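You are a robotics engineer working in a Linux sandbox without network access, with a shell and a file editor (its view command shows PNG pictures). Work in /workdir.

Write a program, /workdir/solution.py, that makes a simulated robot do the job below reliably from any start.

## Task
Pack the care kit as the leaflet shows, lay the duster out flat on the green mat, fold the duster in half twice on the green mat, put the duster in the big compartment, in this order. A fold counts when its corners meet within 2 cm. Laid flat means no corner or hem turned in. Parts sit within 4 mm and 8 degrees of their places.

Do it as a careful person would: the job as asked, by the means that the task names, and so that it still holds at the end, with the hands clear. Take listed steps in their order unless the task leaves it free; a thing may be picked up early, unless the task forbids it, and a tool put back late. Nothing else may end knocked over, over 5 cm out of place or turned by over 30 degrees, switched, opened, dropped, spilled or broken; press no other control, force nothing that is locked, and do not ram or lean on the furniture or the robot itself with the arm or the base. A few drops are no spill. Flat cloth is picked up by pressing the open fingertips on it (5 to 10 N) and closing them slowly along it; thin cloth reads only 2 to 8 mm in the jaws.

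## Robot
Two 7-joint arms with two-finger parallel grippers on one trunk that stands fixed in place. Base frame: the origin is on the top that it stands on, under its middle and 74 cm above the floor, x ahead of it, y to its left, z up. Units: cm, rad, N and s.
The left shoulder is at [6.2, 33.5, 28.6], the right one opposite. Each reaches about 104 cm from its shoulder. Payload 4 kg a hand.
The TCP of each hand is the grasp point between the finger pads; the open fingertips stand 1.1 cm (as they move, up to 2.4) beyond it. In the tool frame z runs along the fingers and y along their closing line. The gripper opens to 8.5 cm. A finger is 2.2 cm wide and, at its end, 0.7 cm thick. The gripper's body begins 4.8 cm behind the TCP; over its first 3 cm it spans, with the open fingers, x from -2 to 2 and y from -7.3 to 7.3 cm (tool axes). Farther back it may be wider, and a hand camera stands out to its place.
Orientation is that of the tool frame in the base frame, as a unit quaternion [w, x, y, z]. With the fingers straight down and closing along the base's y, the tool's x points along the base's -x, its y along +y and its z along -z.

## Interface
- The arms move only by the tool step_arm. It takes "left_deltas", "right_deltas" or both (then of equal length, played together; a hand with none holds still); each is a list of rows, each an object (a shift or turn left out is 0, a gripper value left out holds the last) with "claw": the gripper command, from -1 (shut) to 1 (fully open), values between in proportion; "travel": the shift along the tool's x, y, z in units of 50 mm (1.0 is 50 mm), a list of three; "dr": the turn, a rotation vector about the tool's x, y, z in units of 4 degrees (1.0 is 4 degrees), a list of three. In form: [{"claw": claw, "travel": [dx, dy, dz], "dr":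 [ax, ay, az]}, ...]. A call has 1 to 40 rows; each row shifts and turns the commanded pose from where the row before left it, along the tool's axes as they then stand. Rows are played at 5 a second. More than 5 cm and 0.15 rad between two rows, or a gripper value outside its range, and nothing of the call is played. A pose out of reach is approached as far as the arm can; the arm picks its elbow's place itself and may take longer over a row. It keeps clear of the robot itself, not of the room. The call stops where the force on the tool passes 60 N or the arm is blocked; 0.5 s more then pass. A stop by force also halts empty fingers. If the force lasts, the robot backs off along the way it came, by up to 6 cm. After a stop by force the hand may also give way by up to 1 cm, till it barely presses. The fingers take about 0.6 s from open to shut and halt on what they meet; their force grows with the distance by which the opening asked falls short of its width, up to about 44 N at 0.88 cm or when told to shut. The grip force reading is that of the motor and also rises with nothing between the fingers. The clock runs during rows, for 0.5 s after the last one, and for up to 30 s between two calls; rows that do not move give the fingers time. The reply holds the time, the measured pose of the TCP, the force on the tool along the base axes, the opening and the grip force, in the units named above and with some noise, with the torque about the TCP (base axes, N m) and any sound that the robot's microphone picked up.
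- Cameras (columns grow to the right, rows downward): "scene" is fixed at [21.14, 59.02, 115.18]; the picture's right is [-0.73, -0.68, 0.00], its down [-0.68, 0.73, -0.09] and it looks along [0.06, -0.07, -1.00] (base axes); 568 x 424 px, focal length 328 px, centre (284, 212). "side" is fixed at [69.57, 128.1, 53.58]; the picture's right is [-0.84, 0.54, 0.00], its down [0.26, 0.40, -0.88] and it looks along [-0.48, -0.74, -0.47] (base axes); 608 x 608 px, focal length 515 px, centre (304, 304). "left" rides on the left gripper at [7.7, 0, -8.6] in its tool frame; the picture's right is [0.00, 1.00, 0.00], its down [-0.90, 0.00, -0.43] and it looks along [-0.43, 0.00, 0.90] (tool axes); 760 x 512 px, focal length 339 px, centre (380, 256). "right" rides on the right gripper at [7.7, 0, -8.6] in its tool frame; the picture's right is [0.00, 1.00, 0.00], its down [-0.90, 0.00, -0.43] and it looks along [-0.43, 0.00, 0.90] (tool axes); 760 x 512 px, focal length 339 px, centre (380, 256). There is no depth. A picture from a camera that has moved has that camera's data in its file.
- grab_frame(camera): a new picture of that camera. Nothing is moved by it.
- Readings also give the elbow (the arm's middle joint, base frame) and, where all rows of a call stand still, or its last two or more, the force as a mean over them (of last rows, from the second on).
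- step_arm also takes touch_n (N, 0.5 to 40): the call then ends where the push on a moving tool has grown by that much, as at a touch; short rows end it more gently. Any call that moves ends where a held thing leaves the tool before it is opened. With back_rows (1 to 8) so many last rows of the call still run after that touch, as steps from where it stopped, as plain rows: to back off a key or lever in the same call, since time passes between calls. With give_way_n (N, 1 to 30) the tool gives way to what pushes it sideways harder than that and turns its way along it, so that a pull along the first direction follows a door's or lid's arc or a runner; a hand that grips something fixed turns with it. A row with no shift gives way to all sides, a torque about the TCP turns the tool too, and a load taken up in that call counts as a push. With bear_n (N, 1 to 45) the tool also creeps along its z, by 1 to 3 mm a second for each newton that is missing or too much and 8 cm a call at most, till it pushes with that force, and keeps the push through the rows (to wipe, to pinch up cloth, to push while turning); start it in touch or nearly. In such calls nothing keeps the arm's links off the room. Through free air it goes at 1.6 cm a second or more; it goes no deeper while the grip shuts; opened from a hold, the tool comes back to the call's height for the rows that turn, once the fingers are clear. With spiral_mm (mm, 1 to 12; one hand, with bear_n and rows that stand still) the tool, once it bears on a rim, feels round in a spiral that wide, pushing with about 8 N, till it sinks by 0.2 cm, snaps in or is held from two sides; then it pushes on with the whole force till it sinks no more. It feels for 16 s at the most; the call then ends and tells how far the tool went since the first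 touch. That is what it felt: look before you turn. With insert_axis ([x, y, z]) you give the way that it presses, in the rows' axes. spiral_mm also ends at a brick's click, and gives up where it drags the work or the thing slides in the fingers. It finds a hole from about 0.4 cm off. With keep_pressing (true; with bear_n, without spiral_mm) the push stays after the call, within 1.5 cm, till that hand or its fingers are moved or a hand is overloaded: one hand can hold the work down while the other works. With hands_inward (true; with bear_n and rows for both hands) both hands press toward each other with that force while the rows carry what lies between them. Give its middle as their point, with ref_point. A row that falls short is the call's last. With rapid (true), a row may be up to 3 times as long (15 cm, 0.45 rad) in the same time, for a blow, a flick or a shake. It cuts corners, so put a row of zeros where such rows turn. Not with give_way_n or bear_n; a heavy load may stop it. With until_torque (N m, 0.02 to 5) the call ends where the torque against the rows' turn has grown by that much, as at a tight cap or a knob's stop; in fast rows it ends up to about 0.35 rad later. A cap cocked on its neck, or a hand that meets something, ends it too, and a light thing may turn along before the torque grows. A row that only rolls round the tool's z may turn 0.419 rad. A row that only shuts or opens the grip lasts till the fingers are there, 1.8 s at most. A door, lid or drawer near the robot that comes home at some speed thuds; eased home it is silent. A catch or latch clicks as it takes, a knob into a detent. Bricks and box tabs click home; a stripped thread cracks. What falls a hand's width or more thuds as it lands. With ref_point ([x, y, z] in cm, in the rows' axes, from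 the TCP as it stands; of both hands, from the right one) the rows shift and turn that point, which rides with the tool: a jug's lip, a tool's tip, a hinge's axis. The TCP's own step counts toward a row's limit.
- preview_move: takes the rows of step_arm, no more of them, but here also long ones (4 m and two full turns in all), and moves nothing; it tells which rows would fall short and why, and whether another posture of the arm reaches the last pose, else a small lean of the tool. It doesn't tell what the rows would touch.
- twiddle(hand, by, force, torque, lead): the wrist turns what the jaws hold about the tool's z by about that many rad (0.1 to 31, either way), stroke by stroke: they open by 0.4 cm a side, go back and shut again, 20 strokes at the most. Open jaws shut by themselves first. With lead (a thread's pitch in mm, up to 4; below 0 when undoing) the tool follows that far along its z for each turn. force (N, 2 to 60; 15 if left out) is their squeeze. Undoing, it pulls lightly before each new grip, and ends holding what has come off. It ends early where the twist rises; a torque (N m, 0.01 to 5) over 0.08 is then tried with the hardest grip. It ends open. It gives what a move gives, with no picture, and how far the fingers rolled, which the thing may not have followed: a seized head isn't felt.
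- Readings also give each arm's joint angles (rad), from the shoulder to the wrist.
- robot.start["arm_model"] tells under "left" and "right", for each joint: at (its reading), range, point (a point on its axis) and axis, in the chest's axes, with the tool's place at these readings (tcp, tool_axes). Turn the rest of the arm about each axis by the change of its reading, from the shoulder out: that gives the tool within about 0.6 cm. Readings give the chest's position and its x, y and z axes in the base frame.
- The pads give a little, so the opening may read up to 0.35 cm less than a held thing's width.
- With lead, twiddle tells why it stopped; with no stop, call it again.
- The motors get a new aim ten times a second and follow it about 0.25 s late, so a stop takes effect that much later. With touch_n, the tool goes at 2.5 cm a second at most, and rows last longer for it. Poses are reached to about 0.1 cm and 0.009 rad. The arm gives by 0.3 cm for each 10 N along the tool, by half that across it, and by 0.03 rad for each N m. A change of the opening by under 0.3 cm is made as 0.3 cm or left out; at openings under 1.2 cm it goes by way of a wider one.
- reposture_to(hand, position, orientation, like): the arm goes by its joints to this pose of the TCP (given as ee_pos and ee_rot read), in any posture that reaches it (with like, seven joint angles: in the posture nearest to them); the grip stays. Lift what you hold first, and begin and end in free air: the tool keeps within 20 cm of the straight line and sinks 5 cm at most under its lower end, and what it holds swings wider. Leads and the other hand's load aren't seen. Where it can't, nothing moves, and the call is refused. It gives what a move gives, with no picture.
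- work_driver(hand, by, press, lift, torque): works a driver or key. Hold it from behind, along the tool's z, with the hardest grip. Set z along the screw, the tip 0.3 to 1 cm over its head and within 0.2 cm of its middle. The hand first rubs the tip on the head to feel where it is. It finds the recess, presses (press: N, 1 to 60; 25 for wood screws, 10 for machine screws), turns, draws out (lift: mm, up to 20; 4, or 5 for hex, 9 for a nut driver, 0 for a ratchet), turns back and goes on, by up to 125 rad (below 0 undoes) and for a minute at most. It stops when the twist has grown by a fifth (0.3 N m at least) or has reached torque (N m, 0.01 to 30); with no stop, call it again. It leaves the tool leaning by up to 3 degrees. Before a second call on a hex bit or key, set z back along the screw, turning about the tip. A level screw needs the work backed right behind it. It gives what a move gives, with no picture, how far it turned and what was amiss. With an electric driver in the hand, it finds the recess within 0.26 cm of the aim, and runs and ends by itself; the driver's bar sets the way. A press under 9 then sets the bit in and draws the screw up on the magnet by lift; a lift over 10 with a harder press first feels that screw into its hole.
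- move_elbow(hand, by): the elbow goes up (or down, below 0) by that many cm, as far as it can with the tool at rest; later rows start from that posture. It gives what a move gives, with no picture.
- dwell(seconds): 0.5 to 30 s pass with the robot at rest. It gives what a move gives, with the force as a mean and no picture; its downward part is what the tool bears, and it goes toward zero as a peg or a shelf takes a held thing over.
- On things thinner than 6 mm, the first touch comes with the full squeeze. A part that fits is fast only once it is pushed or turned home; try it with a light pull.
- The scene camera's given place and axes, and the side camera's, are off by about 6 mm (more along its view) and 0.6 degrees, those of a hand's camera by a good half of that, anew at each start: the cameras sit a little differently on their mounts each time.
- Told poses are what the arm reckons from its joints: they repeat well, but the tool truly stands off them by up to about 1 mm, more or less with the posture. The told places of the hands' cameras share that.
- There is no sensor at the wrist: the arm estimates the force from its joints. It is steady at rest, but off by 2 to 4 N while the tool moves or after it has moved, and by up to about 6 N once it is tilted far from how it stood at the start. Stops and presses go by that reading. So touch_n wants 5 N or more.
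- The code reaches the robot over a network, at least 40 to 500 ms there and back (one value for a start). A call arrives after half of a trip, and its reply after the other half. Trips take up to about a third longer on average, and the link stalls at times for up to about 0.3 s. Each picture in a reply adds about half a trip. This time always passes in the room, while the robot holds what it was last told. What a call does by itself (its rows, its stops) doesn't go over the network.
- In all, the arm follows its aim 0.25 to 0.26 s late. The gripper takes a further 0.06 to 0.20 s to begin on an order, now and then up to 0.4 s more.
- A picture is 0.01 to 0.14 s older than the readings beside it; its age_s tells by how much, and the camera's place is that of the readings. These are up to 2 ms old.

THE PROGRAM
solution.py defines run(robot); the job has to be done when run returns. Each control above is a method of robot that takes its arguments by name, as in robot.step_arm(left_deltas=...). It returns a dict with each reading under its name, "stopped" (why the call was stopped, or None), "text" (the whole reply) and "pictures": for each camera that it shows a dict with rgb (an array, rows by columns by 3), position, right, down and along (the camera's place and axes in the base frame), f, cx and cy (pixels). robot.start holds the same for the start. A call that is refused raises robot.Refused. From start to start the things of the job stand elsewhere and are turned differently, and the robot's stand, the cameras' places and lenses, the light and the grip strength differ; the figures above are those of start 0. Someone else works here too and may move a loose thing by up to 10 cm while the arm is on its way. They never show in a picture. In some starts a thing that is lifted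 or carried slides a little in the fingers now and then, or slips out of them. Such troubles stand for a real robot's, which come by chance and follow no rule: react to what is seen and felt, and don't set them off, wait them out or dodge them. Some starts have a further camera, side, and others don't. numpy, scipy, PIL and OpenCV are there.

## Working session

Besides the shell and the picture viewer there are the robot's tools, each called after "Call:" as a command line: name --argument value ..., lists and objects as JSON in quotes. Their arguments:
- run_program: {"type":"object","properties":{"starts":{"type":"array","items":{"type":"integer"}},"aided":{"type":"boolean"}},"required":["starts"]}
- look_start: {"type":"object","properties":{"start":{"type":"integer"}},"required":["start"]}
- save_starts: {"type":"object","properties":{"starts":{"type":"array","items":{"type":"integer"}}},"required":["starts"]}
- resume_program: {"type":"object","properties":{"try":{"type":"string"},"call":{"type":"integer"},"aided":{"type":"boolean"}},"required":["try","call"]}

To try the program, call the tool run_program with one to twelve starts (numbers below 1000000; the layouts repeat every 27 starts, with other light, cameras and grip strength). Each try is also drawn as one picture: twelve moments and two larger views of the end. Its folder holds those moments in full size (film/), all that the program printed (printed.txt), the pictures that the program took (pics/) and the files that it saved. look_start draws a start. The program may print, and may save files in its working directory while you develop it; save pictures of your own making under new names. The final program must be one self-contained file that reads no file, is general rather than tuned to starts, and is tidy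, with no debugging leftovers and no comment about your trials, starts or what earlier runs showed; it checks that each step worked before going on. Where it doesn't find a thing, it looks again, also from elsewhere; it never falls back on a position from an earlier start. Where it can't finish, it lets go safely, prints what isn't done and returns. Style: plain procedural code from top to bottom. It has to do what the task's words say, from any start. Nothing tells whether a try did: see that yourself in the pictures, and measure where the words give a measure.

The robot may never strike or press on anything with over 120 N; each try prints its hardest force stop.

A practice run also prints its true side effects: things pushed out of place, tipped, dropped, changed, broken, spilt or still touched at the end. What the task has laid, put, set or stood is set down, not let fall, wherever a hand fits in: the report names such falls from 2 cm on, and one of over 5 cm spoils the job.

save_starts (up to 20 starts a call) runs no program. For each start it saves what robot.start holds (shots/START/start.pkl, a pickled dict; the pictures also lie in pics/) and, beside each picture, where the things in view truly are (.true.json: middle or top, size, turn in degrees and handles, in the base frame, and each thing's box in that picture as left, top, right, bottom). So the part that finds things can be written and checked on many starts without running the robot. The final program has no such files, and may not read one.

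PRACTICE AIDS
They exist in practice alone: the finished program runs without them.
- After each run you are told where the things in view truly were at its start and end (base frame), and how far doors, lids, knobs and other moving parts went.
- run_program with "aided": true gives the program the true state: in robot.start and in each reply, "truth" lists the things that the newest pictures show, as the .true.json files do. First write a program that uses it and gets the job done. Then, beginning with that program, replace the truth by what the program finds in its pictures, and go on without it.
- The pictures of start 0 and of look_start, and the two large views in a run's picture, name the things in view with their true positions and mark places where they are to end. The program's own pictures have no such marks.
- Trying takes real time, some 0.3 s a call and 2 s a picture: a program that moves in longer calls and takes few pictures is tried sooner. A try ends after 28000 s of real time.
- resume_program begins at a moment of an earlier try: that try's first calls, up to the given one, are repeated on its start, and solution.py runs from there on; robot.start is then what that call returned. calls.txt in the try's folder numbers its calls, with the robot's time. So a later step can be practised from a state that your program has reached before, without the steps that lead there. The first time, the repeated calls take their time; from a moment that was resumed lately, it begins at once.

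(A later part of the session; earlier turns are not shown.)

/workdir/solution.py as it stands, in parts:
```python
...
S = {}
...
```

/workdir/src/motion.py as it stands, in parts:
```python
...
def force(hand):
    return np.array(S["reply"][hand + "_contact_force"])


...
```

```bash
cd /workdir && sed -n 900,1250p solution.py
```

```text
    def on_mat(quarters):
        tipped = flat_place(work_spot(), 2, -np.pi / 2) @ place_of([0, 0, 0, 0, quarters * np.pi / 2, 0])
        return tipped @ flat_place((0, 0), 0, -angle) @ flat_place(np.negative(point), -hold[0][2], 0)

    if np.linalg.norm(tips[:2] - work_spot()) > 6 or abs(yaw + np.pi / 2) > 0.6:
        shares = (0.4,) if part["ways"] else (0.4, 0.2, 0.6)
        held = take(name, on_mat(quarters), [((point[0], point[1], share * part["height"]), angle, width, least) for share in shares], 1)
        if held:
            set_on_mat(name, held[1], pose_for(on_mat(quarters), *held[1:]))
        return
    grasp = tips_at(np.r_[tips[:2], max(tips[2], MAT_Z + 1.1)], yaw, -1.05, width)
    fly(raised(grasp, CLEAR_Z), gap=width + 1.6)
    raise_elbows()
    inside = seize(name, hold) if move({"left": [grasp]}, touch_n=9) else None
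    if inside is not None:
        set_on_mat(name, inside, pose_for(on_mat(quarters - 1), inside, yaw))


def sits(name):
    """Looks at the part's pocket from two sides and tells whether the part sits in it, rather than on its rim."""
    part, spot = PARTS[name], pocket_place(name)[:2, 3]
    views = [view_from(spot, CLEAR_Z + 2.5, S["aim"]["left"][3]), view_from(spot + (12, 4), CLEAR_Z + 2.5, -np.pi / 2)]
    case_in(views)
    pocket, turn = pocket_place(name), 0.03 * bool(part["ways"])
    place, share = fit_part(name, pocket, views, [0.1, 0.1, 0.2, 0.05, 0.05, turn])
    for tilt in 0.25 * heading(np.arange(4) * np.pi / 2).T if part["ways"] else ():
        tilted, better = fit_part(name, pocket @ place_of([0, 0, 0.55, *tilt, 0]), views, [0.2, 0.2, 0.3, 0.1, 0.1, turn])
        if better > share + 0.08:
            place, share = tilted, better
    off = np.linalg.norm(middle_of(name, place) - middle_of(name, pocket))
    return likeness(name, place, views) > 0.4 and off < 0.35 and place[2, 2] > np.cos(np.radians(7))


def pack(name):
    part, spots = PARTS[name], []
    for attempt in range(9):
        if attempt or name not in S["parts"]:
            report(f"Looking for the {name}.")
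            look_for(name, spots)
        place = S["parts"][name]
        if np.linalg.norm((place - pocket_place(name))[:3, 3]) < 0.6 and sits(name):
            return
        raise_elbows()
        held = take(name, pocket_place(name), part["holds"], part["ways"]) if upright(place) else stand_up(name)
        sank = held and insert(name, *held)
        spots = [S["aim"]["left"][:2]]
        release()
        if sank and sits(name):
            return
    raise Unfinished(f"the {name} is not in its pocket")


def pack_kit():
    """Packs what is not in its pocket, in the leaflet's order, until a look over the tray shows every part in place."""
    for _ in range(3):
        for name in PARTS:
            if name not in S["packed"]:
                pack(name)
                report(f"The {name} sits in its pocket.")
                S["parts"][name] = pocket_place(name)
                S["packed"].append(name)
        tray = carried(S["case"], (-9.5, 0, 0))[:2]
        views = [view_from(tray + shift, 24, yaw) for shift, yaw in (((0, 9), -np.pi / 2), ((12, 0), -np.pi))]
        case_in(views)
        S["packed"] = [name for name in PARTS if max(likeness(name, pocket_place(name), [view]) for view in views) > 0.15]
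        if len(S["packed"]) == len(PARTS):
            return
    raise Unfinished("not every part stays in its pocket")


# ---------------------------------------------------------------- seeing the duster
# An outline is a counter-clockwise ring of points, STEP apart. A tip is a convex corner of it.
SIDE, CELL, STEP = 29.8, 0.15, 0.25
ONE_LAYER, TWO_LAYERS, DEPTH = 0.1, 0.21, 2.5
PATIENCE = 2200  # seconds after which the duster is not opened out anew


def across(v):
    return np.array([-v[1], v[0]])


def park(hand):
    if not retreat(pose((32, -18), 22, -np.pi / 2) if hand == "right" else pose((20, 74), 28, -2.2), hand):
        raise Unfinished(f"the {hand} arm is stuck")


def overview(shift):
    """Two pictures from high over the table in front of the left arm, with the right arm out of the way."""
    park("right")
    views = []
    for spot, yaw in (((26, 18.5), -np.pi / 2), ((30, -20.5), -np.pi)):
        if not retreat(pose(S["shoulder"]["left"][:2] + spot + shift, 35, yaw), "left", gap=8.5):
            raise Unfinished("the left arm is stuck")
        views.append(picture())
    return views


def map_of(views, colour, corner, size, z):
    """The cells of the plane at height z that have the colour in every view that shows them."""
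    return np.fmin.reduce([from_above(view, mask_of(view, colour), corner, size, z, CELL) for view in views]) > 0.5


def largest_patch(mask):
    rings = cv2.findContours(np.uint8(mask), cv2.RETR_EXTERNAL, cv2.CHAIN_APPROX_NONE)[0]
    return max(rings, key=cv2.contourArea, default=np.zeros((1, 1, 2), np.int32))[:, 0, ::-1]


def find_mat():
    """Finds the middle of the green mat and the table's front edge."""
    for shift in ((0, 0), (7, 0), (4, 10)):
        views, corner = overview(shift), S["shoulder"]["left"][:2] - (20, 40)
        green, pale = [map_of(views, colour, corner, (90, 90), 0.1) for colour in ("mat", "table")]
        ring = largest_patch(cv2.morphologyEx(np.uint8(green), cv2.MORPH_OPEN, np.ones((9, 9))))
        low, high = ring.min(0), ring.max(0)
        beyond = pale[high[0] + 6:, low[1]:high[1] + 1].mean(1) < 0.5
        if np.all(np.abs((high - low) * CELL - 2 * MAT_HALF) < 2) and beyond.any():
            S["mat"], S["edge"] = corner + CELL * (low + high) / 2, corner[0] + CELL * (high[0] + 6 + beyond.argmax())
            return
    raise Unfinished("the green mat was not found")


def outline_in(views, z):
    """The outline of the duster at the height z, on the table or in the big compartment, or None."""
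    corner = np.array([0, S["mat"][1] - 56])
    size = (S["edge"] + 5, S["case"][1, 3] + CASE_SIZE[1] / 2 - corner[1])
    brown, orange, tan, bright = [map_of(views, colour, corner, size, z) for colour in ("brown", "orange", "tan", "bright")]
    cells = corner + CELL * np.dstack(np.indices(brown.shape))
    x, y = np.moveaxis((cells - S["case"][:2, 3]) @ S["case"][:2, :2], -1, 0)
    by_case = orange & ((x > DIVIDER_X) | (y < -CASE_SIZE[1] / 2)) | tan & (np.maximum(np.abs(x - COMPARTMENT[0]), np.abs(y)) < 8.7)
    mask = np.where(y > -CASE_SIZE[1] / 2 - 0.6, by_case, np.where(cells[..., 0] < S["edge"] - 0.4, brown, bright | orange))
    ring = corner + CELL * largest_patch(cv2.morphologyEx(np.uint8(mask), cv2.MORPH_OPEN, np.ones((3, 3))))
    if abs(area(ring)) < 40:
        return None
    ring = ndimage.gaussian_filter1d(ring[::int(np.sign(area(ring)))], 1.5, axis=0, mode="wrap")
    run = np.r_[0, np.cumsum(np.linalg.norm(np.diff(ring, axis=0), axis=1))]
    return np.column_stack([np.interp(np.arange(0, run[-1], STEP), run, c) for c in ring.T])


def area(ring):
    return cv2.contourArea(ring.astype(np.float32), oriented=True)


def tips_on(ring):
    """The outline's tips, each with its index, point, angle, way into the cloth and the ways of its two sides."""
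    def arm(sign, near, far):
        ways = np.roll(ring, -sign * far, 0) - np.roll(ring, -sign * near, 0)
        return np.arctan2(ways[:, 1], ways[:, 0])

    sharp = (arm(-1, 0, 10) - arm(1, 0, 10)) % (2 * np.pi)
    ahead, behind = arm(1, 3, 18), arm(-1, 3, 18)
    angle = (behind - ahead + 0.5) % (2 * np.pi) - 0.5
    peaks = np.flatnonzero((sharp == ndimage.minimum_filter1d(sharp, 21, mode="wrap")) & (sharp < 2.5))
    return [dict(k=k, at=ring[k], angle=angle[k], way=heading(ahead[k] + angle[k] / 2), ahead=heading(ahead[k]), behind=heading(behind[k]))
            for k in peaks]


def bow(ring, a, b):
    """How far the outline strays from the straight line on its way from one tip to another."""
    between = np.roll(ring, -a["k"], 0)[:(b["k"] - a["k"]) % len(ring) + 1]
    return np.abs((between - a["at"]) @ across(unit(b["at"] - a["at"]))).max()


def look_at_compartment():
    views = [view_from(compartment() + shift, 24, yaw) for shift, yaw in (((0, 3), -np.pi / 2), ((-2, -6), -np.pi))]
    case_in(views)
    return views


def look_at_duster(z):
    """The duster's outline at the height z over what it lies on. Looks from elsewhere while it is not seen."""
    for shift in ((0, 0), (7, 0), (4, 10), (4, -8)):
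        views = overview(shift)
        ring = outline_in(views, z)
        if ring is None or ring[:, 1].min() > S["case"][1, 3] - CASE_SIZE[1] / 2 - 1:
            ring = outline_in(look_at_compartment(), z + FLOOR_Z - MAT_Z)
        if ring is not None:
            return ring
    raise Unfinished("the duster was not found")


def box_of(ring):
    """The corners of the four-sided figure that fits the outline's sides, counter-clockwise from the near right one."""
    corners = cv2.boxPoints(cv2.minAreaRect(ring.astype(np.float32))).astype(float)
    corners = corners[np.argsort(bearing((corners - corners.mean(0)).T))]
    for _ in range(2):
        lines = []
        for a, b in zip(corners, np.roll(corners, -1, 0)):
            along, off = (ring - a) @ (b - a) / np.sum((b - a) ** 2), (ring - a) @ across(unit(b - a))
            side = ring[(np.abs(along - 0.5) < 0.4) & (np.abs(off) < 4)]
            line = cv2.fitLine(np.float32(side if len(side) > 9 else [a, b]), cv2.DIST_HUBER, 0.2, 0.01, 0.01).ravel()
            lines.append(np.r_[across(line[:2]), across(line[:2]) @ line[2:]])
        corners = np.array([np.linalg.lstsq(np.array([p, q])[:, :2], [p[2], q[2]], rcond=None)[0] for p, q in zip(np.roll(lines, 1, 0), lines)])
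    return corners


def has_shape(ring, size, short, over, blunt):
    """Whether the outline is a rectangle of this size along x and y, with its sides short or over and its corners blunt by no more."""
    corners = box_of(ring)
    off = np.linalg.norm(np.roll(corners, -1, 0) - corners, axis=1) - np.tile(size, 2)
    bulge = -min(cv2.pointPolygonTest(np.float32(corners), tuple(point), True) for point in ring)
    return np.all([-off < short, off < over, distance.cdist(corners, ring).min(1) < blunt]) and bulge < 1 and area(ring) > 0.96 * area(corners)


def top_layer_off(view, corner, ways, z):
    """How far inside of the corner the topmost layer ends. The view shows its hems as fine steps in the brightness."""
    cell, cells = 0.05, np.moveaxis(np.mgrid[-2:12:280j, -2:12:280j], 0, -1)
    uv = project(view, np.dstack([corner + cells @ ways, np.full(cells.shape[:2], z)]))
    mask, shade = sample(mask_of(view, "tan"), uv), np.log(np.nan_to_num(sample(view["img"], uv)[..., :2].sum(2)) + 0.02)
    cloth = ndimage.binary_fill_holes(mask > 0.5)
    inner = ndimage.binary_erosion(cloth, iterations=6, border_value=1)
    slopes = [ndimage.gaussian_filter(shade, 1.2, order=order) * inner for order in ((1, 0), (0, 1))]
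    slopes = np.dstack([slope - ndimage.gaussian_filter(slope, 4) for slope in slopes])
    near, steps = np.moveaxis(np.mgrid[-12:13, -12:13], 0, -1), 0
    for normal in heading(np.arange(12) * np.pi / 12).T:
        line = np.exp(-(near @ normal) ** 2 - (near @ across(normal)) ** 2 / 72)
        steps = np.maximum(steps, np.abs(cv2.filter2D(slopes @ normal, -1, line)))
    grain = np.median(steps[inner]) if inner.any() else np.inf
    ends, reach = np.isfinite(mask) & ~cloth | inner & (steps > 3.2 * grain), np.arange(0, 11.5, cell)
    rays = [ends[tuple(np.int32((2 + reach * heading(angle)[:, None]) / cell))] for angle in np.linspace(0.25, 1.32, 15)]
    return np.percentile([reach[ray].max(initial=0) for ray in rays], 22)


def corners_meet(corners, spine):
    """Looks closely at the folded duster's open corner, given the angle toward which its last fold faces."""
    k = np.argmax(corners @ heading(spine + 0.75 * np.pi))
    ways = np.array([unit(corners[(k + step) % 4] - corners[k]) for step in (1, -1)])
    views = [view_from(corners[k] + 6 * ways.sum(0), 17, yaw) for yaw in (-np.pi, -np.pi / 2)]
    offs = [top_layer_off(view, corners[k], ways, surface(corners[k]) + 0.5) for view in views]
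    return max(offs) < 1.7


def compartment():
    return carried(S["case"], np.r_[COMPARTMENT, 0])[:2]


def put_in(ring):
    return np.abs((ring - compartment()) @ S["case"][:2, :2]).max() < 9.4


# ---------------------------------------------------------------- handling the duster

def surface(point):
    return MAT_Z if np.all(np.abs(point - S["mat"]) < MAT_HALF) else ground_at(point)


def upright_at(point, z, yaw):
    return pose(point, z + TIP, yaw)


def low_pose(hand, point, z, yaw, beside, slack):
    """The easiest pose with both shut fingertips at the point and the height z, within about the slack of the yaw; its cost first."""
    swing, lean = [a.ravel() for a in np.meshgrid(np.linspace(-1.2, 1.2, 17), np.linspace(-0.75, 0.75, 21))]
    way = heading(yaw + swing).T
    back = TIP * np.sin(lean) - np.clip(lean * 2, -0.5, 0.5)
    poses = np.column_stack([point - way * back[:, None], z + TIP * np.cos(lean) + 1.1 * np.abs(np.sin(lean)), yaw + swing, way * lean[:, None]])
    cost = 3 * strain(hand, poses, beside) + 3 * np.abs(lean) + 0.5 * np.abs(swing) + 4 * np.maximum(0, np.abs(swing) - slack)
    return cost.min(), poses[cost.argmin()]


def tipped(point, z, yaw, lean):
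    """The pose with the shut fingertips at the point and the height z."""
    p = pose((0, 0), 0, yaw, lean)
    p[:3] = np.r_[point, z] - tips_of(p)
    return p


def scooping(point, z, yaw, lean, gap):
    """The pose, leaned along the closing line, with the lower fingertip at the point and the height z."""
    p = pose(point, z, yaw, lean)
    R = axes(p)
    p[:3] += gap / 2 * R[:, 1] * np.sign(R[2, 1]) - fingertips(gap) * R[:, 2]
    return p


def held():
    return [hand for hand in HANDS if ONE_LAYER < opening(hand) < 2]


def come_over(poses, height, gap):
    """Brings the hands to this height over the poses. Tells whether they got there."""
    for hand in sorted(poses):
        fly(raised(poses[hand], height), hand, gap=gap)
    raise_elbows()
    return all(np.linalg.norm(tips_of(S["aim"][h]) - tips_of(raised(p, height))) < 3 for h, p in poses.items())


def come_down(poses, gap):
    """Brings the hands over the poses and down to them. Tells whether they got there."""
    legs = (10, 5), (3, 1.5, 0.6, 0)
    return come_over(poses, 10, gap) and all(move({h: [raised(p, z) for z in leg] for h, p in poses.items()}) for leg in legs)


def pinch(poses, gap):
    """Presses the open fingertips on the cloth, shuts them at the poses and lifts a little. Returns the hands that hold cloth."""
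    gaps = gap * np.r_[1, np.linspace(1, 0, 7), 0, 0]
    paths = {h: [p + np.r_[(TIP - fingertips(g)) * axes(p)[:, 2], 0, 0, 0] for g in gaps] for h, p in poses.items()}
    if not come_down({h: raised(path[0], 0.2) for h, path in paths.items()}, gap):
        return []
    if not move(paths, gap=gaps, bear_n=7):
        grip(poses, 0)
    move({h: [raised(p, 2.5)] for h, p in poses.items()}, step=1)
    S["aim"].update({h: measured(h) for h in poses})
    return held()


def let_go(hands, gap=3.0, sweeps=None):
    """Opens the fingers, sweeps the loose flap outward with them, draws them off along themselves and lifts the hands."""
    grip(hands, gap)
    if sweeps:
        move({h: [shifted(S["aim"][h], sweeps[h])] for h in hands}, step=1)
    back = {h: S["aim"][h] - np.r_[4 * axes(S["aim"][h])[:, 2], 0, 0, 0] for h in hands}
    glide({h: [p, raised(p, 6)] for h, p in back.items()}, step=2.5)


def set_down(hands):
    """Lowers what the hands still hold, over the free table, and lets go."""
    if held():
        spots = {h: tips_of(S["aim"][h])[:2] for h in held()}
        spots = {h: np.clip(spot, (14, 0), (S["edge"] - 8, S["mat"][1] + 12)) for h, spot in spots.items()}
        glide({h: [upright_at(spots[h], z, S["aim"][h][3]) for z in (tips_of(S["aim"][h])[2], surface(spots[h]) + 1.5)] for h in spots}, step=3)
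    let_go(hands)


def span_now():
    return tips_of(S["aim"]["left"])[:2] - tips_of(S["aim"]["right"])[:2]


def stretch(most):
    """Moves the hands apart until the cloth between them is taut, to this span at most. Returns a span that leaves it a little slack."""
    more = max(0, most - np.linalg.norm(span_now()))
    loose = move({h: [shifted(S["aim"][h], (0, SIGN[h] * more / 2))] for h in HANDS}, step=0.4, touch_n=6)
    return np.linalg.norm(span_now()) - (0 if loose else 1)


# ---------------------------------------------------------------- opening the duster out
# What trails last when hanging cloth is drawn onto the table is a corner. With one corner held and any other spot, it is the next corner.

def easy_yaw(yaw):
    return np.clip(yaw, -4.0, -0.6)


def trail(hand):
    """Lets the duster hang from one hand and draws it down along the table, toward that hand's side. Tells whether that went well."""
    let_go([other(hand)])
    park(other(hand))
    now, way = S["aim"][hand], ((-19, 38), (-16, 32), (-5, 17), (14, 3), (20, 1.5))
    path = [upright_at((29, min(S["mat"][1] - 14, 29) + SIGN[hand] * y), z, easy_yaw(now[3])) for y, z in way]
    return glide({hand: [upright_at((29, now[1]), max(now[2], 24), now[3])] + path}, step=3.5)


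def spread():
```

```bash
cd /workdir && sed -n 1250,1580p solution.py; grep -n "force(" src/*.py
```

```text
def spread():
    """Lets the duster hang taut between the hands and draws it over the table's front edge toward the robot. Tells whether both held on."""
    line, middle = span_now(), np.mean([tips_of(S["aim"][h])[:2] for h in HANDS], axis=0)
    span, turn, edge = np.linalg.norm(line), wrap(np.pi / 2 - bearing(line)), S["edge"]
    hang, yaws = np.array([edge - 9, S["mat"][1] - 13]), {h: (S["aim"][h][3], easy_yaw(S["aim"][h][3] + turn)) for h in HANDS}
    if not glide({h: [upright_at(middle + t * (hang - middle) + SIGN[h] * span / 2 * heading(bearing(line) + t * turn), z, np.interp(t, (0, 1), yaws[h]))
                      for t, z in ((0, 12), (0.25, 22), (0.5, 28), (0.75, 31), (1, 32))] for h in HANDS}):
        return False
    span = stretch(37)
    right = np.array([max(14, edge - 29.5), min(S["mat"][1] + 1 - span, 21)])
    ends, way = {"right": right, "left": right + (0, span)}, ((edge - 9, 32), (edge + 2, 32), (edge + 1, 20), (edge - 9, 9), (22, 3))
    last = {"left": raised(S["aim"]["left"], 99)}
    for hand in ("right", "left"):
        last[hand] = low_pose(hand, ends[hand], 1.5, yaws[hand][1], raised(last[other(hand)], 6), 0.6)[1]
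    return len(held()) == 2 and glide({h: [upright_at((x, ends[h][1]), z, last[h][3]) for x, z in way] + [last[h]] for h in HANDS}, step=3)


def pinch_point(ring, tip, side):
    """A point beside one side of the tip, deep enough to keep the pinch's crease away from a corner, and off the table's edge."""
    points = tip["at"] + 6 * heading(bearing(side) + np.linspace(0.5, 1.3, 9) * wrap(bearing(tip["way"]) - bearing(side))).T
    point = max(points, key=lambda point: min(2.1, cv2.pointPolygonTest(np.float32(ring), tuple(point), True)))
    return np.minimum(point, (S["edge"] - 3.5, np.inf))


def plan_pinch(hand, ring, trailing, misses):
    """The pose for pinching behind a tip that is sharp, easy to reach and far along the trailing way; or None.

    The pinch is on the tip's side that does not lead to the other hand, so that the cloth will hang at its full width.
    """
    beside, best = S["aim"][other(hand)], (np.inf, None)
    for tip, name in itertools.product(tips_on(ring), ("ahead", "behind")):
        point = pinch_point(ring, tip, tip[name]) + np.random.uniform(-1, 1, 2) * (0.2 + 0.5 * misses)
        line = SIGN[hand] * (point - tips_of(beside)[:2]) if held() else np.array([0, 20])
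        turn, inward = wrap(np.pi / 2 - bearing(line)), tip[name] @ unit(tips_of(beside)[:2] - tip["at"])
        for yaw in wrap(bearing(tip[name]) - np.pi / 2, np.pi) + np.arange(-2, 2) * np.pi:
            hard, p = low_pose(hand, point, surface(point), yaw, beside, 0.3)
            cost = (0.5 * hard + abs(easy_yaw(p[3] + turn) - p[3] - turn) + 3 * max(tip["angle"], 1.4) - tip["at"] @ trailing
                    + (max(0, np.linalg.norm(line) - 27) + 5 * inward) * trailing[0] * len(held()) + np.random.uniform(0, 0.3 + 2 * misses))
            if cost < best[0] and abs(turn) < 2.3 and np.linalg.norm(line) > 12 and strain(hand, p[None], beside)[0] < 1:
                best = cost, p
    return best[1]


def look_beside(hand):
    """The free hand lets go and looks, while the other one holds on. Returns the outline, or None."""
    let_go([hand])
    if not fly(pose((33, S["mat"][1] + 10), 35, -np.pi / 2) if hand == "left" else pose((38, S["mat"][1] - 23), 35, -np.pi), hand, gap=8.5):
        return None
    raise_elbows()
    views = [picture(hand)]
    return outline_in(views, 0.4)


def open_out(ring, trailing):
    """Hand over hand: one hand keeps its hold while the other takes the corner that trails, until a whole hem lies on the far side."""
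    hand, misses, spreads = "left", 0, 0
    for _ in range(14):
        p = plan_pinch(hand, ring, trailing, misses) if spreads < 2 and misses < 2 else None
        if p is not None:
            misses = 0 if hand in pinch({hand: p}, 3.8 + misses) else misses + 1
        if len(held()) == 2 and spread():
            trailing, spreads = np.array([1, 0]), spreads + 1
            hand = hand if opening(hand) > max(0.38, opening(other(hand))) else other(hand)
        elif not held() or p is None and not spreads + misses:
            break
        elif p is None or not misses:
            hand = other(held()[0])
            trailing, misses, spreads = np.array([0, SIGN[hand]]), 0, 0
            if not trail(other(hand)):
                break
        ring = look_beside(hand)
        if ring is None or far_hem(ring, 0.35 * spreads) or S["reply"]["clock"] > PATIENCE:
            break
    set_down(HANDS)


# ---------------------------------------------------------------- laying the duster flat
# A pinch creases the cloth, and a creased corner stays turned in. So the corners are slid over the table's edge and taken by their faces.

def far_hem(ring, slack):
    """The tips at the ends of a whole hem on the duster's far side, for each hand; or None. Slack, from 0 to 1, makes the test milder."""
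    for a, b in itertools.permutations(tips_on(ring), 2):
        line = b["at"] - a["at"]
        square = all(abs(tip["angle"] - 1.53) < 0.35 + 0.4 * slack for tip in (a, b))
        whole = 25.5 - slack < np.linalg.norm(line) < 31.5 and bow(ring, a, b) < 2.9 + 0.4 * slack
        if square and whole and unit(line)[1] > 0.75 - 0.17 * slack and area(ring) > (0.45 - 0.03 * slack) * SIDE ** 2:
            return {"right": a, "left": b}
    corners = box_of(ring)
    line = corners[2] - corners[1]
    if area(ring) > 0.65 * SIDE ** 2 and abs(np.linalg.norm(line) - SIDE) < 1.5 and distance.cdist(corners[1:3], ring).min(1).max() < 2.5:
        return {h: dict(at=corners[k], way=unit(across(line) - SIGN[h] * line)) for h, k in (("right", 1), ("left", 2))}
    return None


def slide(starts, goals, turns):
    """Both hands press on the duster at their starts and slide it to their goals, each turning by so much."""
    shares = np.r_[0, 0, 0, np.linspace(0, 1, 2 + int(max(np.linalg.norm(goals[h] - starts[h]) for h in HANDS) / 0.8))]
    spots = {h: starts[h] + shares[:, None] * (goals[h] - starts[h]) for h in HANDS}
    marks = [both_eased({h: upright_at(spots[h][k], surface(spots[h][k]) + 0.3, (t - 1) * turns[h] - np.pi / 2) for h in HANDS})
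             for k, t in enumerate(shares)]
    if come_down(marks[0], 0):
        move({h: [mark[h] for mark in marks] for h in HANDS}, step=1.2, bear_n=8)
    glide({h: [raised(S["aim"][h], 9)] for h in HANDS}, step=3)


def slide_hem(hem, beyond):
    """Slides the hem's corners to so far beyond the table's front edge, well away from the case, and draws it straight."""
    starts = {h: tip["at"] + 6.4 * tip["way"] for h, tip in hem.items()}
    y = np.clip(np.mean(list(starts.values()), axis=0)[1], 28, S["mat"][1] - 9.5)
    slide(starts, {h: np.array([S["edge"] + beyond - 4.5, y + 10.1 * SIGN[h]]) for h in HANDS},
          {h: np.clip(wrap(bearing((-1, -SIGN[h])) - bearing(hem[h]["way"])), -0.9, 0.9) for h in HANDS})


def at_edge(hand, y, z, gap):
    """The pose that points along the table's front edge, with the lower fingertip at this y and z, and the closer to the edge the lower it is."""
    back = SIGN[hand] * (np.pi / 2 - 0.25)
    return scooping((S["edge"] + 1.7 + 0.06 * z, y), z, back - np.pi / 2, -1.05 * heading(back), gap)


def take_corners(ring, width):
    """Each hand comes from its side and shuts on the corner that hangs over the table's edge. Tells whether both hold."""
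    rim = ring[np.abs(ring[:, 0] - S["edge"] + 0.5) < 1, 1]
    if not len(rim) or not 0.8 < np.ptp(rim) / width < 1.15:
        return False
    sides, gaps = {"right": rim.min(), "left": rim.max()}, np.r_[np.linspace(8.5, 0, 10), 0, 0]
    outside = {h: at_edge(h, sides[h] + 2.5 * SIGN[h], -5, 8.5) for h in HANDS}
    if come_over(outside, 14, 8.5) and move({h: [outside[h], shifted(outside[h], (0, -(2.5 + DEPTH) * SIGN[h]))] for h in HANDS}, step=1.5):
        move({h: [at_edge(h, sides[h] - DEPTH * SIGN[h], 0.2 - 5.2 * gap / 8.5, gap) for gap in gaps] for h in HANDS}, gap=gaps)
    if len(held()) < 2:
        let_go(HANDS)
    return len(held()) == 2


def rolled(hand, point, z, roll, lean):
    """The pose of a hand that holds a corner from its side, turned over by the share roll, from 0 to 1."""
    return tipped(point, z, (SIGN[hand] * (0.5 - roll) - 0.5) * np.pi, (0, -SIGN[hand] * lean))


def turn_over():
    """Lifts the duster by its far corners, lets it hang and draws it over the table's edge onto the mat. Tells whether both held on.

    The hands end as flat as the left arm's column and the packed case allow, so as not to crease the corners.
    """
    move({h: [raised(S["aim"][h], 4)] for h in HANDS}, step=1.5)
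    span, edge, y = stretch(SIDE - 2 * DEPTH - 0.5), S["edge"], min(S["mat"][1] - 2.5, 43.5)

    def at(hand, x, y, z, roll, lean, slack=0):
        return rolled(hand, (x, y + SIGN[hand] * (span / 2 - slack)), z, roll, lean)

    ends = np.array(list(itertools.product(np.arange(12, 20, 0.5), (0.9, 1.0, 1.08))))
    hard = strain("right", np.array([at("right", x, y, 1.8, 0.95, lean) for x, lean in ends]), S["aim"]["left"])
    end, right = ends[np.argmin(hard + 0.3 * ends[:, 0] + 0.1 * ends[:, 1])]
    points = obstacles(None)
    left = max((lean for lean in np.arange(0.3, 0.9, 0.05) if room_for(at("left", end, y, 2.7, 0.95, lean, 0.7), 2.5, points) > 1.4), default=0.3)
    way = [(edge - 1, tips_of(S["aim"]["left"])[1] - span / 2, 12, 0.2, 1), (edge - 4, y, 24, 0.4, 0.95), (edge - 4, y, 32, 0.5, 0.9),
           (edge + 3, y, 31, 0.5, 0.9), (edge + 1, y, 20, 0.5, 0.9), (edge - 9, y, 9, 0.7, 0.8)]
    lasts = {"left": [(end + 9, y, 4.5, 0.9, left, 0.3), (end, y, 2.7, 0.95, left, 0.7)], "right": [(end + 9, y, 4, 0.9, right), (end, y, 1.8, 0.95, right)]}
    return len(held()) == 2 and glide({h: [at(h, *mark) for mark in way + lasts[h]] for h in HANDS}, step=3)


def lay_flat(hem):
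    """Lays the duster out by its far hem. What hangs over the table's edge cannot be seen, so it is drawn back first."""
    for overhang in (2.5, 2.1, 2.1):
        if hem and max(tip["at"][0] for tip in hem.values()) > S["edge"] - 0.7:
            slide_hem(hem, -6)
            hem = far_hem(look_at_duster(0.3), 1)
        elif hem:
            slide_hem(hem, overhang)
            ring = look_at_duster(0.2)
            if take_corners(ring, SIDE):
                if turn_over():
                    let_go(HANDS, 2.5)
                else:
                    if held():
                        trail(held()[0])
                    set_down(HANDS)
            return


def off_mat(corners):
    """By how much the flat duster is off the mat, beyond what the left arm's column forces."""
    farthest = np.maximum(S["mat"] + MAT_HALF, (S["shoulder"]["left"][0] + 5.3 + SIDE, 0))
    return np.max([S["mat"] - MAT_HALF - corners, corners - farthest])


# ---------------------------------------------------------------- folding

def side_tip(corners, k):
    """The middle of the side that follows the corner k, and the way into the cloth from there."""
    a, b = corners[k], corners[(k + 1) % 4]
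    return (a + b) / 2, across(unit(b - a))


def first_fold(corners):
    """Both hands lift the duster by the ends of its middle line, turn it, and draw the two hanging halves down together on the mat.

    The strip then lies with its closed side to the right and one end over the table's edge, ready for the second fold.
    """
    right, left = [far + unit(near - far) * (SIDE + np.linalg.norm(near - far)) / 4 for near, far in (corners[:2], corners[:1:-1])]
    way, half = unit(left - right), np.linalg.norm(left - right) / 2 - 1.4
    poses = {"left": low_pose("left", left - 1.4 * way, MAT_Z, bearing(-way) - np.pi, S["aim"]["right"], 0)[1]}
    poses["right"] = low_pose("right", right + 1.4 * way, MAT_Z, bearing(-way), poses["left"], 0)[1]
    drop, start, hems = SIDE / 2 - 2.5, (left + right) / 2, np.array([S["edge"] + 2.7 - SIDE / 2, S["mat"][1] - 1.5])
    off_column = np.arcsin(np.clip((29 - hems[0] + half) / (WRIST + TIP), 0, 0.5))

    def at(hand, middle, z, share, lean):
        turn = share * np.pi / 2
        return tipped(middle + SIGN[hand] * half * heading(np.pi / 2 + turn), z, turn - np.pi * (1 + SIGN[hand] / 2),
                      (-share * off_column * (hand == "left"), lean))

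    turning = [(start + t * (hems + (0, 6) - start), drop + 3, t, 0) for t in np.linspace(0, 1, 5)]
    laying = [(hems - (0, y), z, 1, lean) for y, z, lean in ((-5, drop + 0.6, 0), (3.5, drop - 2.5, 0.2), (0.8 * drop, 0.3 * drop, 0.5), (drop, 1.3, 0.6))]
    if len(pinch(poses, 3.5)) == 2 and glide({h: [at(h, *mark) for mark in turning + laying] for h in HANDS}, step=2.5):
        let_go(HANDS, 2.5, {h: (0, -2) for h in HANDS})
    else:
        set_down(HANDS)


def second_fold(ring):
    """Both hands take the strip's end that hangs over the table's edge, and turn it over onto the near end."""
    corners = box_of(ring)
    along = unit(corners[1] - corners[0])
    if not take_corners(ring, SIDE / 2) or opening("left") < TWO_LAYERS:
        return let_go(HANDS) if held() else None
    paths = {}
    for hand in HANDS:
        start = tips_of(S["aim"][hand])[:2]
        shift = (SIDE - 2 * (start - corners[0]) @ along) * along
        paths[hand] = [rolled(hand, start + t * shift, z, roll, 1.05) for t, z, roll in
                       ((0, 3, 0.1), (0.15, 7, 0.25), (0.4, 9.5, 0.45), (0.65, 8.5, 0.65), (0.87, 5, 0.82), (1, 2, 0.93))]
    if glide(paths, step=2) or all(np.linalg.norm(tips_of(S["aim"][h]) - tips_of(paths[h][-1])) < 3 for h in HANDS):
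        let_go(HANDS, 2.2)
    else:
        set_down(HANDS)


def put_away(corners, spine):
    """The left hand grips all layers at the last fold, on the side that faces about toward the angle spine.

    The upper finger comes straight down on them, so that they stay in line, while the lower one sweeps along the mat.
    The hand then draws the duster over the wall into the big compartment. Returns the angle toward which that side then faces.
    """
    start, way = min((side_tip(corners, k) for k in range(4)), key=lambda side: side[1] @ heading(spine))
    spine, point, middle, lean = bearing(-way), start + 1.1 * way, compartment(), 0.5
    gaps = 4.4 * np.r_[1, np.linspace(1, 0, 10), 0, 0]
    closing = [scooping(point - gap * np.cos(lean) * way, surface(start) + z, spine - np.pi / 2, lean * way, gap)
               for gap, z in zip(np.maximum(gaps, 0.8), np.interp(gaps, (0, 2), (0.69, 0.39)))]
    marks = [(point - 0.5 * way, surface(start) + 2.3, 0), (point - 1.5 * way + (0, 3), 3.8, 0.3), (point - 0.5 * way + (0, 8), 4.8, 0.7)]
    marks = [mark for k, mark in enumerate(marks) if k == 0 or mark[0][1] < middle[1] - 8]
    marks += [(middle + (0, y), z, 1) for y, z in ((-19, 6), (-6, 6), (1, 4.5)) if middle[1] + y > marks[-1][0][1] + 2] + [(middle + (0, 6.3), 2.3, 1)]
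    turns = [spine + t * (np.pi / 2 - spine) for _, _, t in marks]
    path = [tipped(spot, z, turn - np.pi / 2, -lean * heading(turn)) for (spot, z, _), turn in zip(marks, turns)]
    if room_for(closing[0], gaps[0], obstacles(None)) < 0.1:
        return spine
    if come_down({"left": closing[0]}, gaps[0]):
        move({"left": closing}, gap=gaps)
    if held() and glide({"left": path}, step=1.8):
        let_go(["left"], 2.4)
    else:
        set_down(["left"])
    return S["aim"]["left"][3] + np.pi / 2


def duster_job():
    """Takes the next step that the duster's look calls for, until it lies folded twice in the big compartment."""
    folds, spine, steps = 0, 0, []
    while True:
        ring = look_at_duster(0.4 + 0.3 * folds)
        corners = box_of(ring)
        tries = collections.Counter(itertools.takewhile(lambda step: step is not open_out, steps[::-1]))
        blunt = np.array([0.9, 1.15, 1.15, 0.8]) + np.clip(0.1 * (steps.count(lay_flat) - 2), 0, 0.4)
        flat = has_shape(ring, (SIDE, SIDE), 1.5, 1.2, blunt) and off_mat(corners) < 2.5
        strip = folds > 0 and has_shape(ring, (SIDE, SIDE / 2), (5, 1.5, 5, 1.5), (1, 0.9, 1, 0.7), (1.3, 2, 2, 1.6)) and corners_meet(corners, 0)
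        packet = folds == 2 and has_shape(ring, (SIDE / 2, SIDE / 2), 2, 1.1, 1.4) and corners_meet(corners, spine)
        if packet and put_in(ring):
            return
        if packet and tries[put_away] < 4:
            report("The duster lies folded twice. Putting it in the big compartment.")
            look_at_compartment()
            spine, step = put_away(corners, spine), put_away
        elif strip and tries[second_fold] < 2:
            report("The duster lies folded once. Folding it again.")
            second_fold(ring)
            folds, spine, step = 2, 0, second_fold
        elif flat and tries[first_fold] < 3:
            report("The duster lies flat on the mat. Folding it.")
            first_fold(corners)
            folds, step = 1, first_fold
        elif far_hem(ring, 1) and tries[lay_flat] < (7 if area(ring) > 0.65 * SIDE ** 2 else not folds):
            report("Laying the duster flat by its far hem.")
            lay_flat(far_hem(ring, 1))
            folds, step = 0, lay_flat
        elif S["reply"]["clock"] < PATIENCE:
            report("Opening the duster out.")
            open_out(ring, heading(spine + 0.75 * np.pi) if folds == 2 else np.array([0, folds]))
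            folds, step = 0, open_out
        else:
            raise Unfinished("the duster would not lie as it should")
        steps.append(step)


# ---------------------------------------------------------------- the job

def give_up():
    """Sets down what the hands hold, over the mat where that is known, and lifts them clear."""
    for hand in HANDS:
        if 0.12 < opening(hand) < 5 and S["reply"][hand + "_gripper_force"] > 5:
            now = S["aim"][hand]
            spot = work_spot() if hand == "left" and "mat" in S else now[:2]
            fly(pose(spot, max(now[2], CLEAR_Z + 2.5), now[3]), hand)
            move({hand: [raised(S["aim"][hand], TIP + 0.5 - S["aim"][hand][2])]}, step=0.5, touch_n=6)
        grip([hand], min(8.5, opening(hand) + 2))
        glide({hand: [raised(S["aim"][hand], max(0, 20 - S["aim"][hand][2]))]})


def run(robot):
    begin(robot)
    S.update(parts={}, packed=[], missed=[])
    undone = ["packing the kit", "laying out, folding and putting away the duster", "the last check of the kit"]
    try:
        park("right")
        note_parts(find_case())
        find_mat()
        for step in (pack_kit, duster_job, pack_kit):
            step()
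            undone.pop(0)
        report("Done: the kit is packed, and the duster lies folded twice in the big compartment.")
    except (Unfinished, robot.Refused) as trouble:
        report(f"Stopped, as {trouble}. Not done: {'; '.join(undone)}.")
        with contextlib.suppress(robot.Refused):
            give_up()
src/cloth.py:237:    log("pinched", {h: (opening(h), force(h)[2], measured(h)[2] - poses[h][2]) for h in poses})  # DEV
src/cloth.py:270:    log("stretched", most - more, np.linalg.norm(span_now()), {h: (force(h), opening(h)) for h in HANDS}, S["reply"]["stopped"])  # DEV
src/motion.py:102:def force(hand):
src/motion.py:140:        log("move", {h: (S["aim"][h], measured(h) - S["aim"][h], force(h), opening(h), S["reply"][h + "_joint angles"], S["reply"][h + "_elbow"]) for h in paths}, S["reply"]["stopped"])  # DEV
src/pack.py:132:    log("gripped", name, opening("left"), S["reply"]["left_gripper_force"], force("left"))  # DEV
src/pack.py:236:        log("down", name, measured("left")[:3] - way[-1][:3], force("left"))  # DEV
src/pack.py:240:            log("spiral", name, measured("left")[:3] - way[-1][:3], force("left"))  # DEV
```

```bash
cd /workdir && sed -n 100,105p src/motion.py && cat dev/final.py
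```

```text
def force(hand):
    return np.array(S["reply"][hand + "_contact_force"])


"""builds the clean solution.py"""
import re,subprocess
s="\n\n\n".join(open(f'/workdir/src/{f}.py').read().strip('\n') for f in "head motion see kit pack cloth main".split())+"\n"
s="\n".join(l for l in s.split("\n") if not l.rstrip().endswith("# DEV"))
s=re.sub(r'\n{4,}','\n\n\n',s)
open('/workdir/solution.py','w').write(s)
print(len(s.split("\n")),"lines; longest",max(map(len,s.split("\n"))))
subprocess.run("cd /workdir; python3 -c 'import solution'; python3 -m pyflakes solution.py 2>&1 | head",shell=True)
```

```bash
cd /workdir && python3 - <<'E'
p='src/motion.py'; s=open(p).read()
s=s.replace('''def force(hand):
    return np.array(S["reply"][hand + "_contact_force"])''','''def force(hand):  # DEV
    return np.array(S["reply"][hand + "_contact_force"])  # DEV''')
open(p,'w').write(s)
E
python3 dev/final.py; grep -n "force(" solution.py; sed -n 95,104p solution.py; cp solution.py dev/solution_run1.py
```

```text
python3.13: No module named pyflakes
1577 lines; longest 157

def tips_of(p):
    return p[:3] + TIP * axes(p)[:, 2]


def tool_place(p):
    place = np.eye(4)
    place[:3, :3], place[:3, 3] = axes(p), p[:3]
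    return place
```

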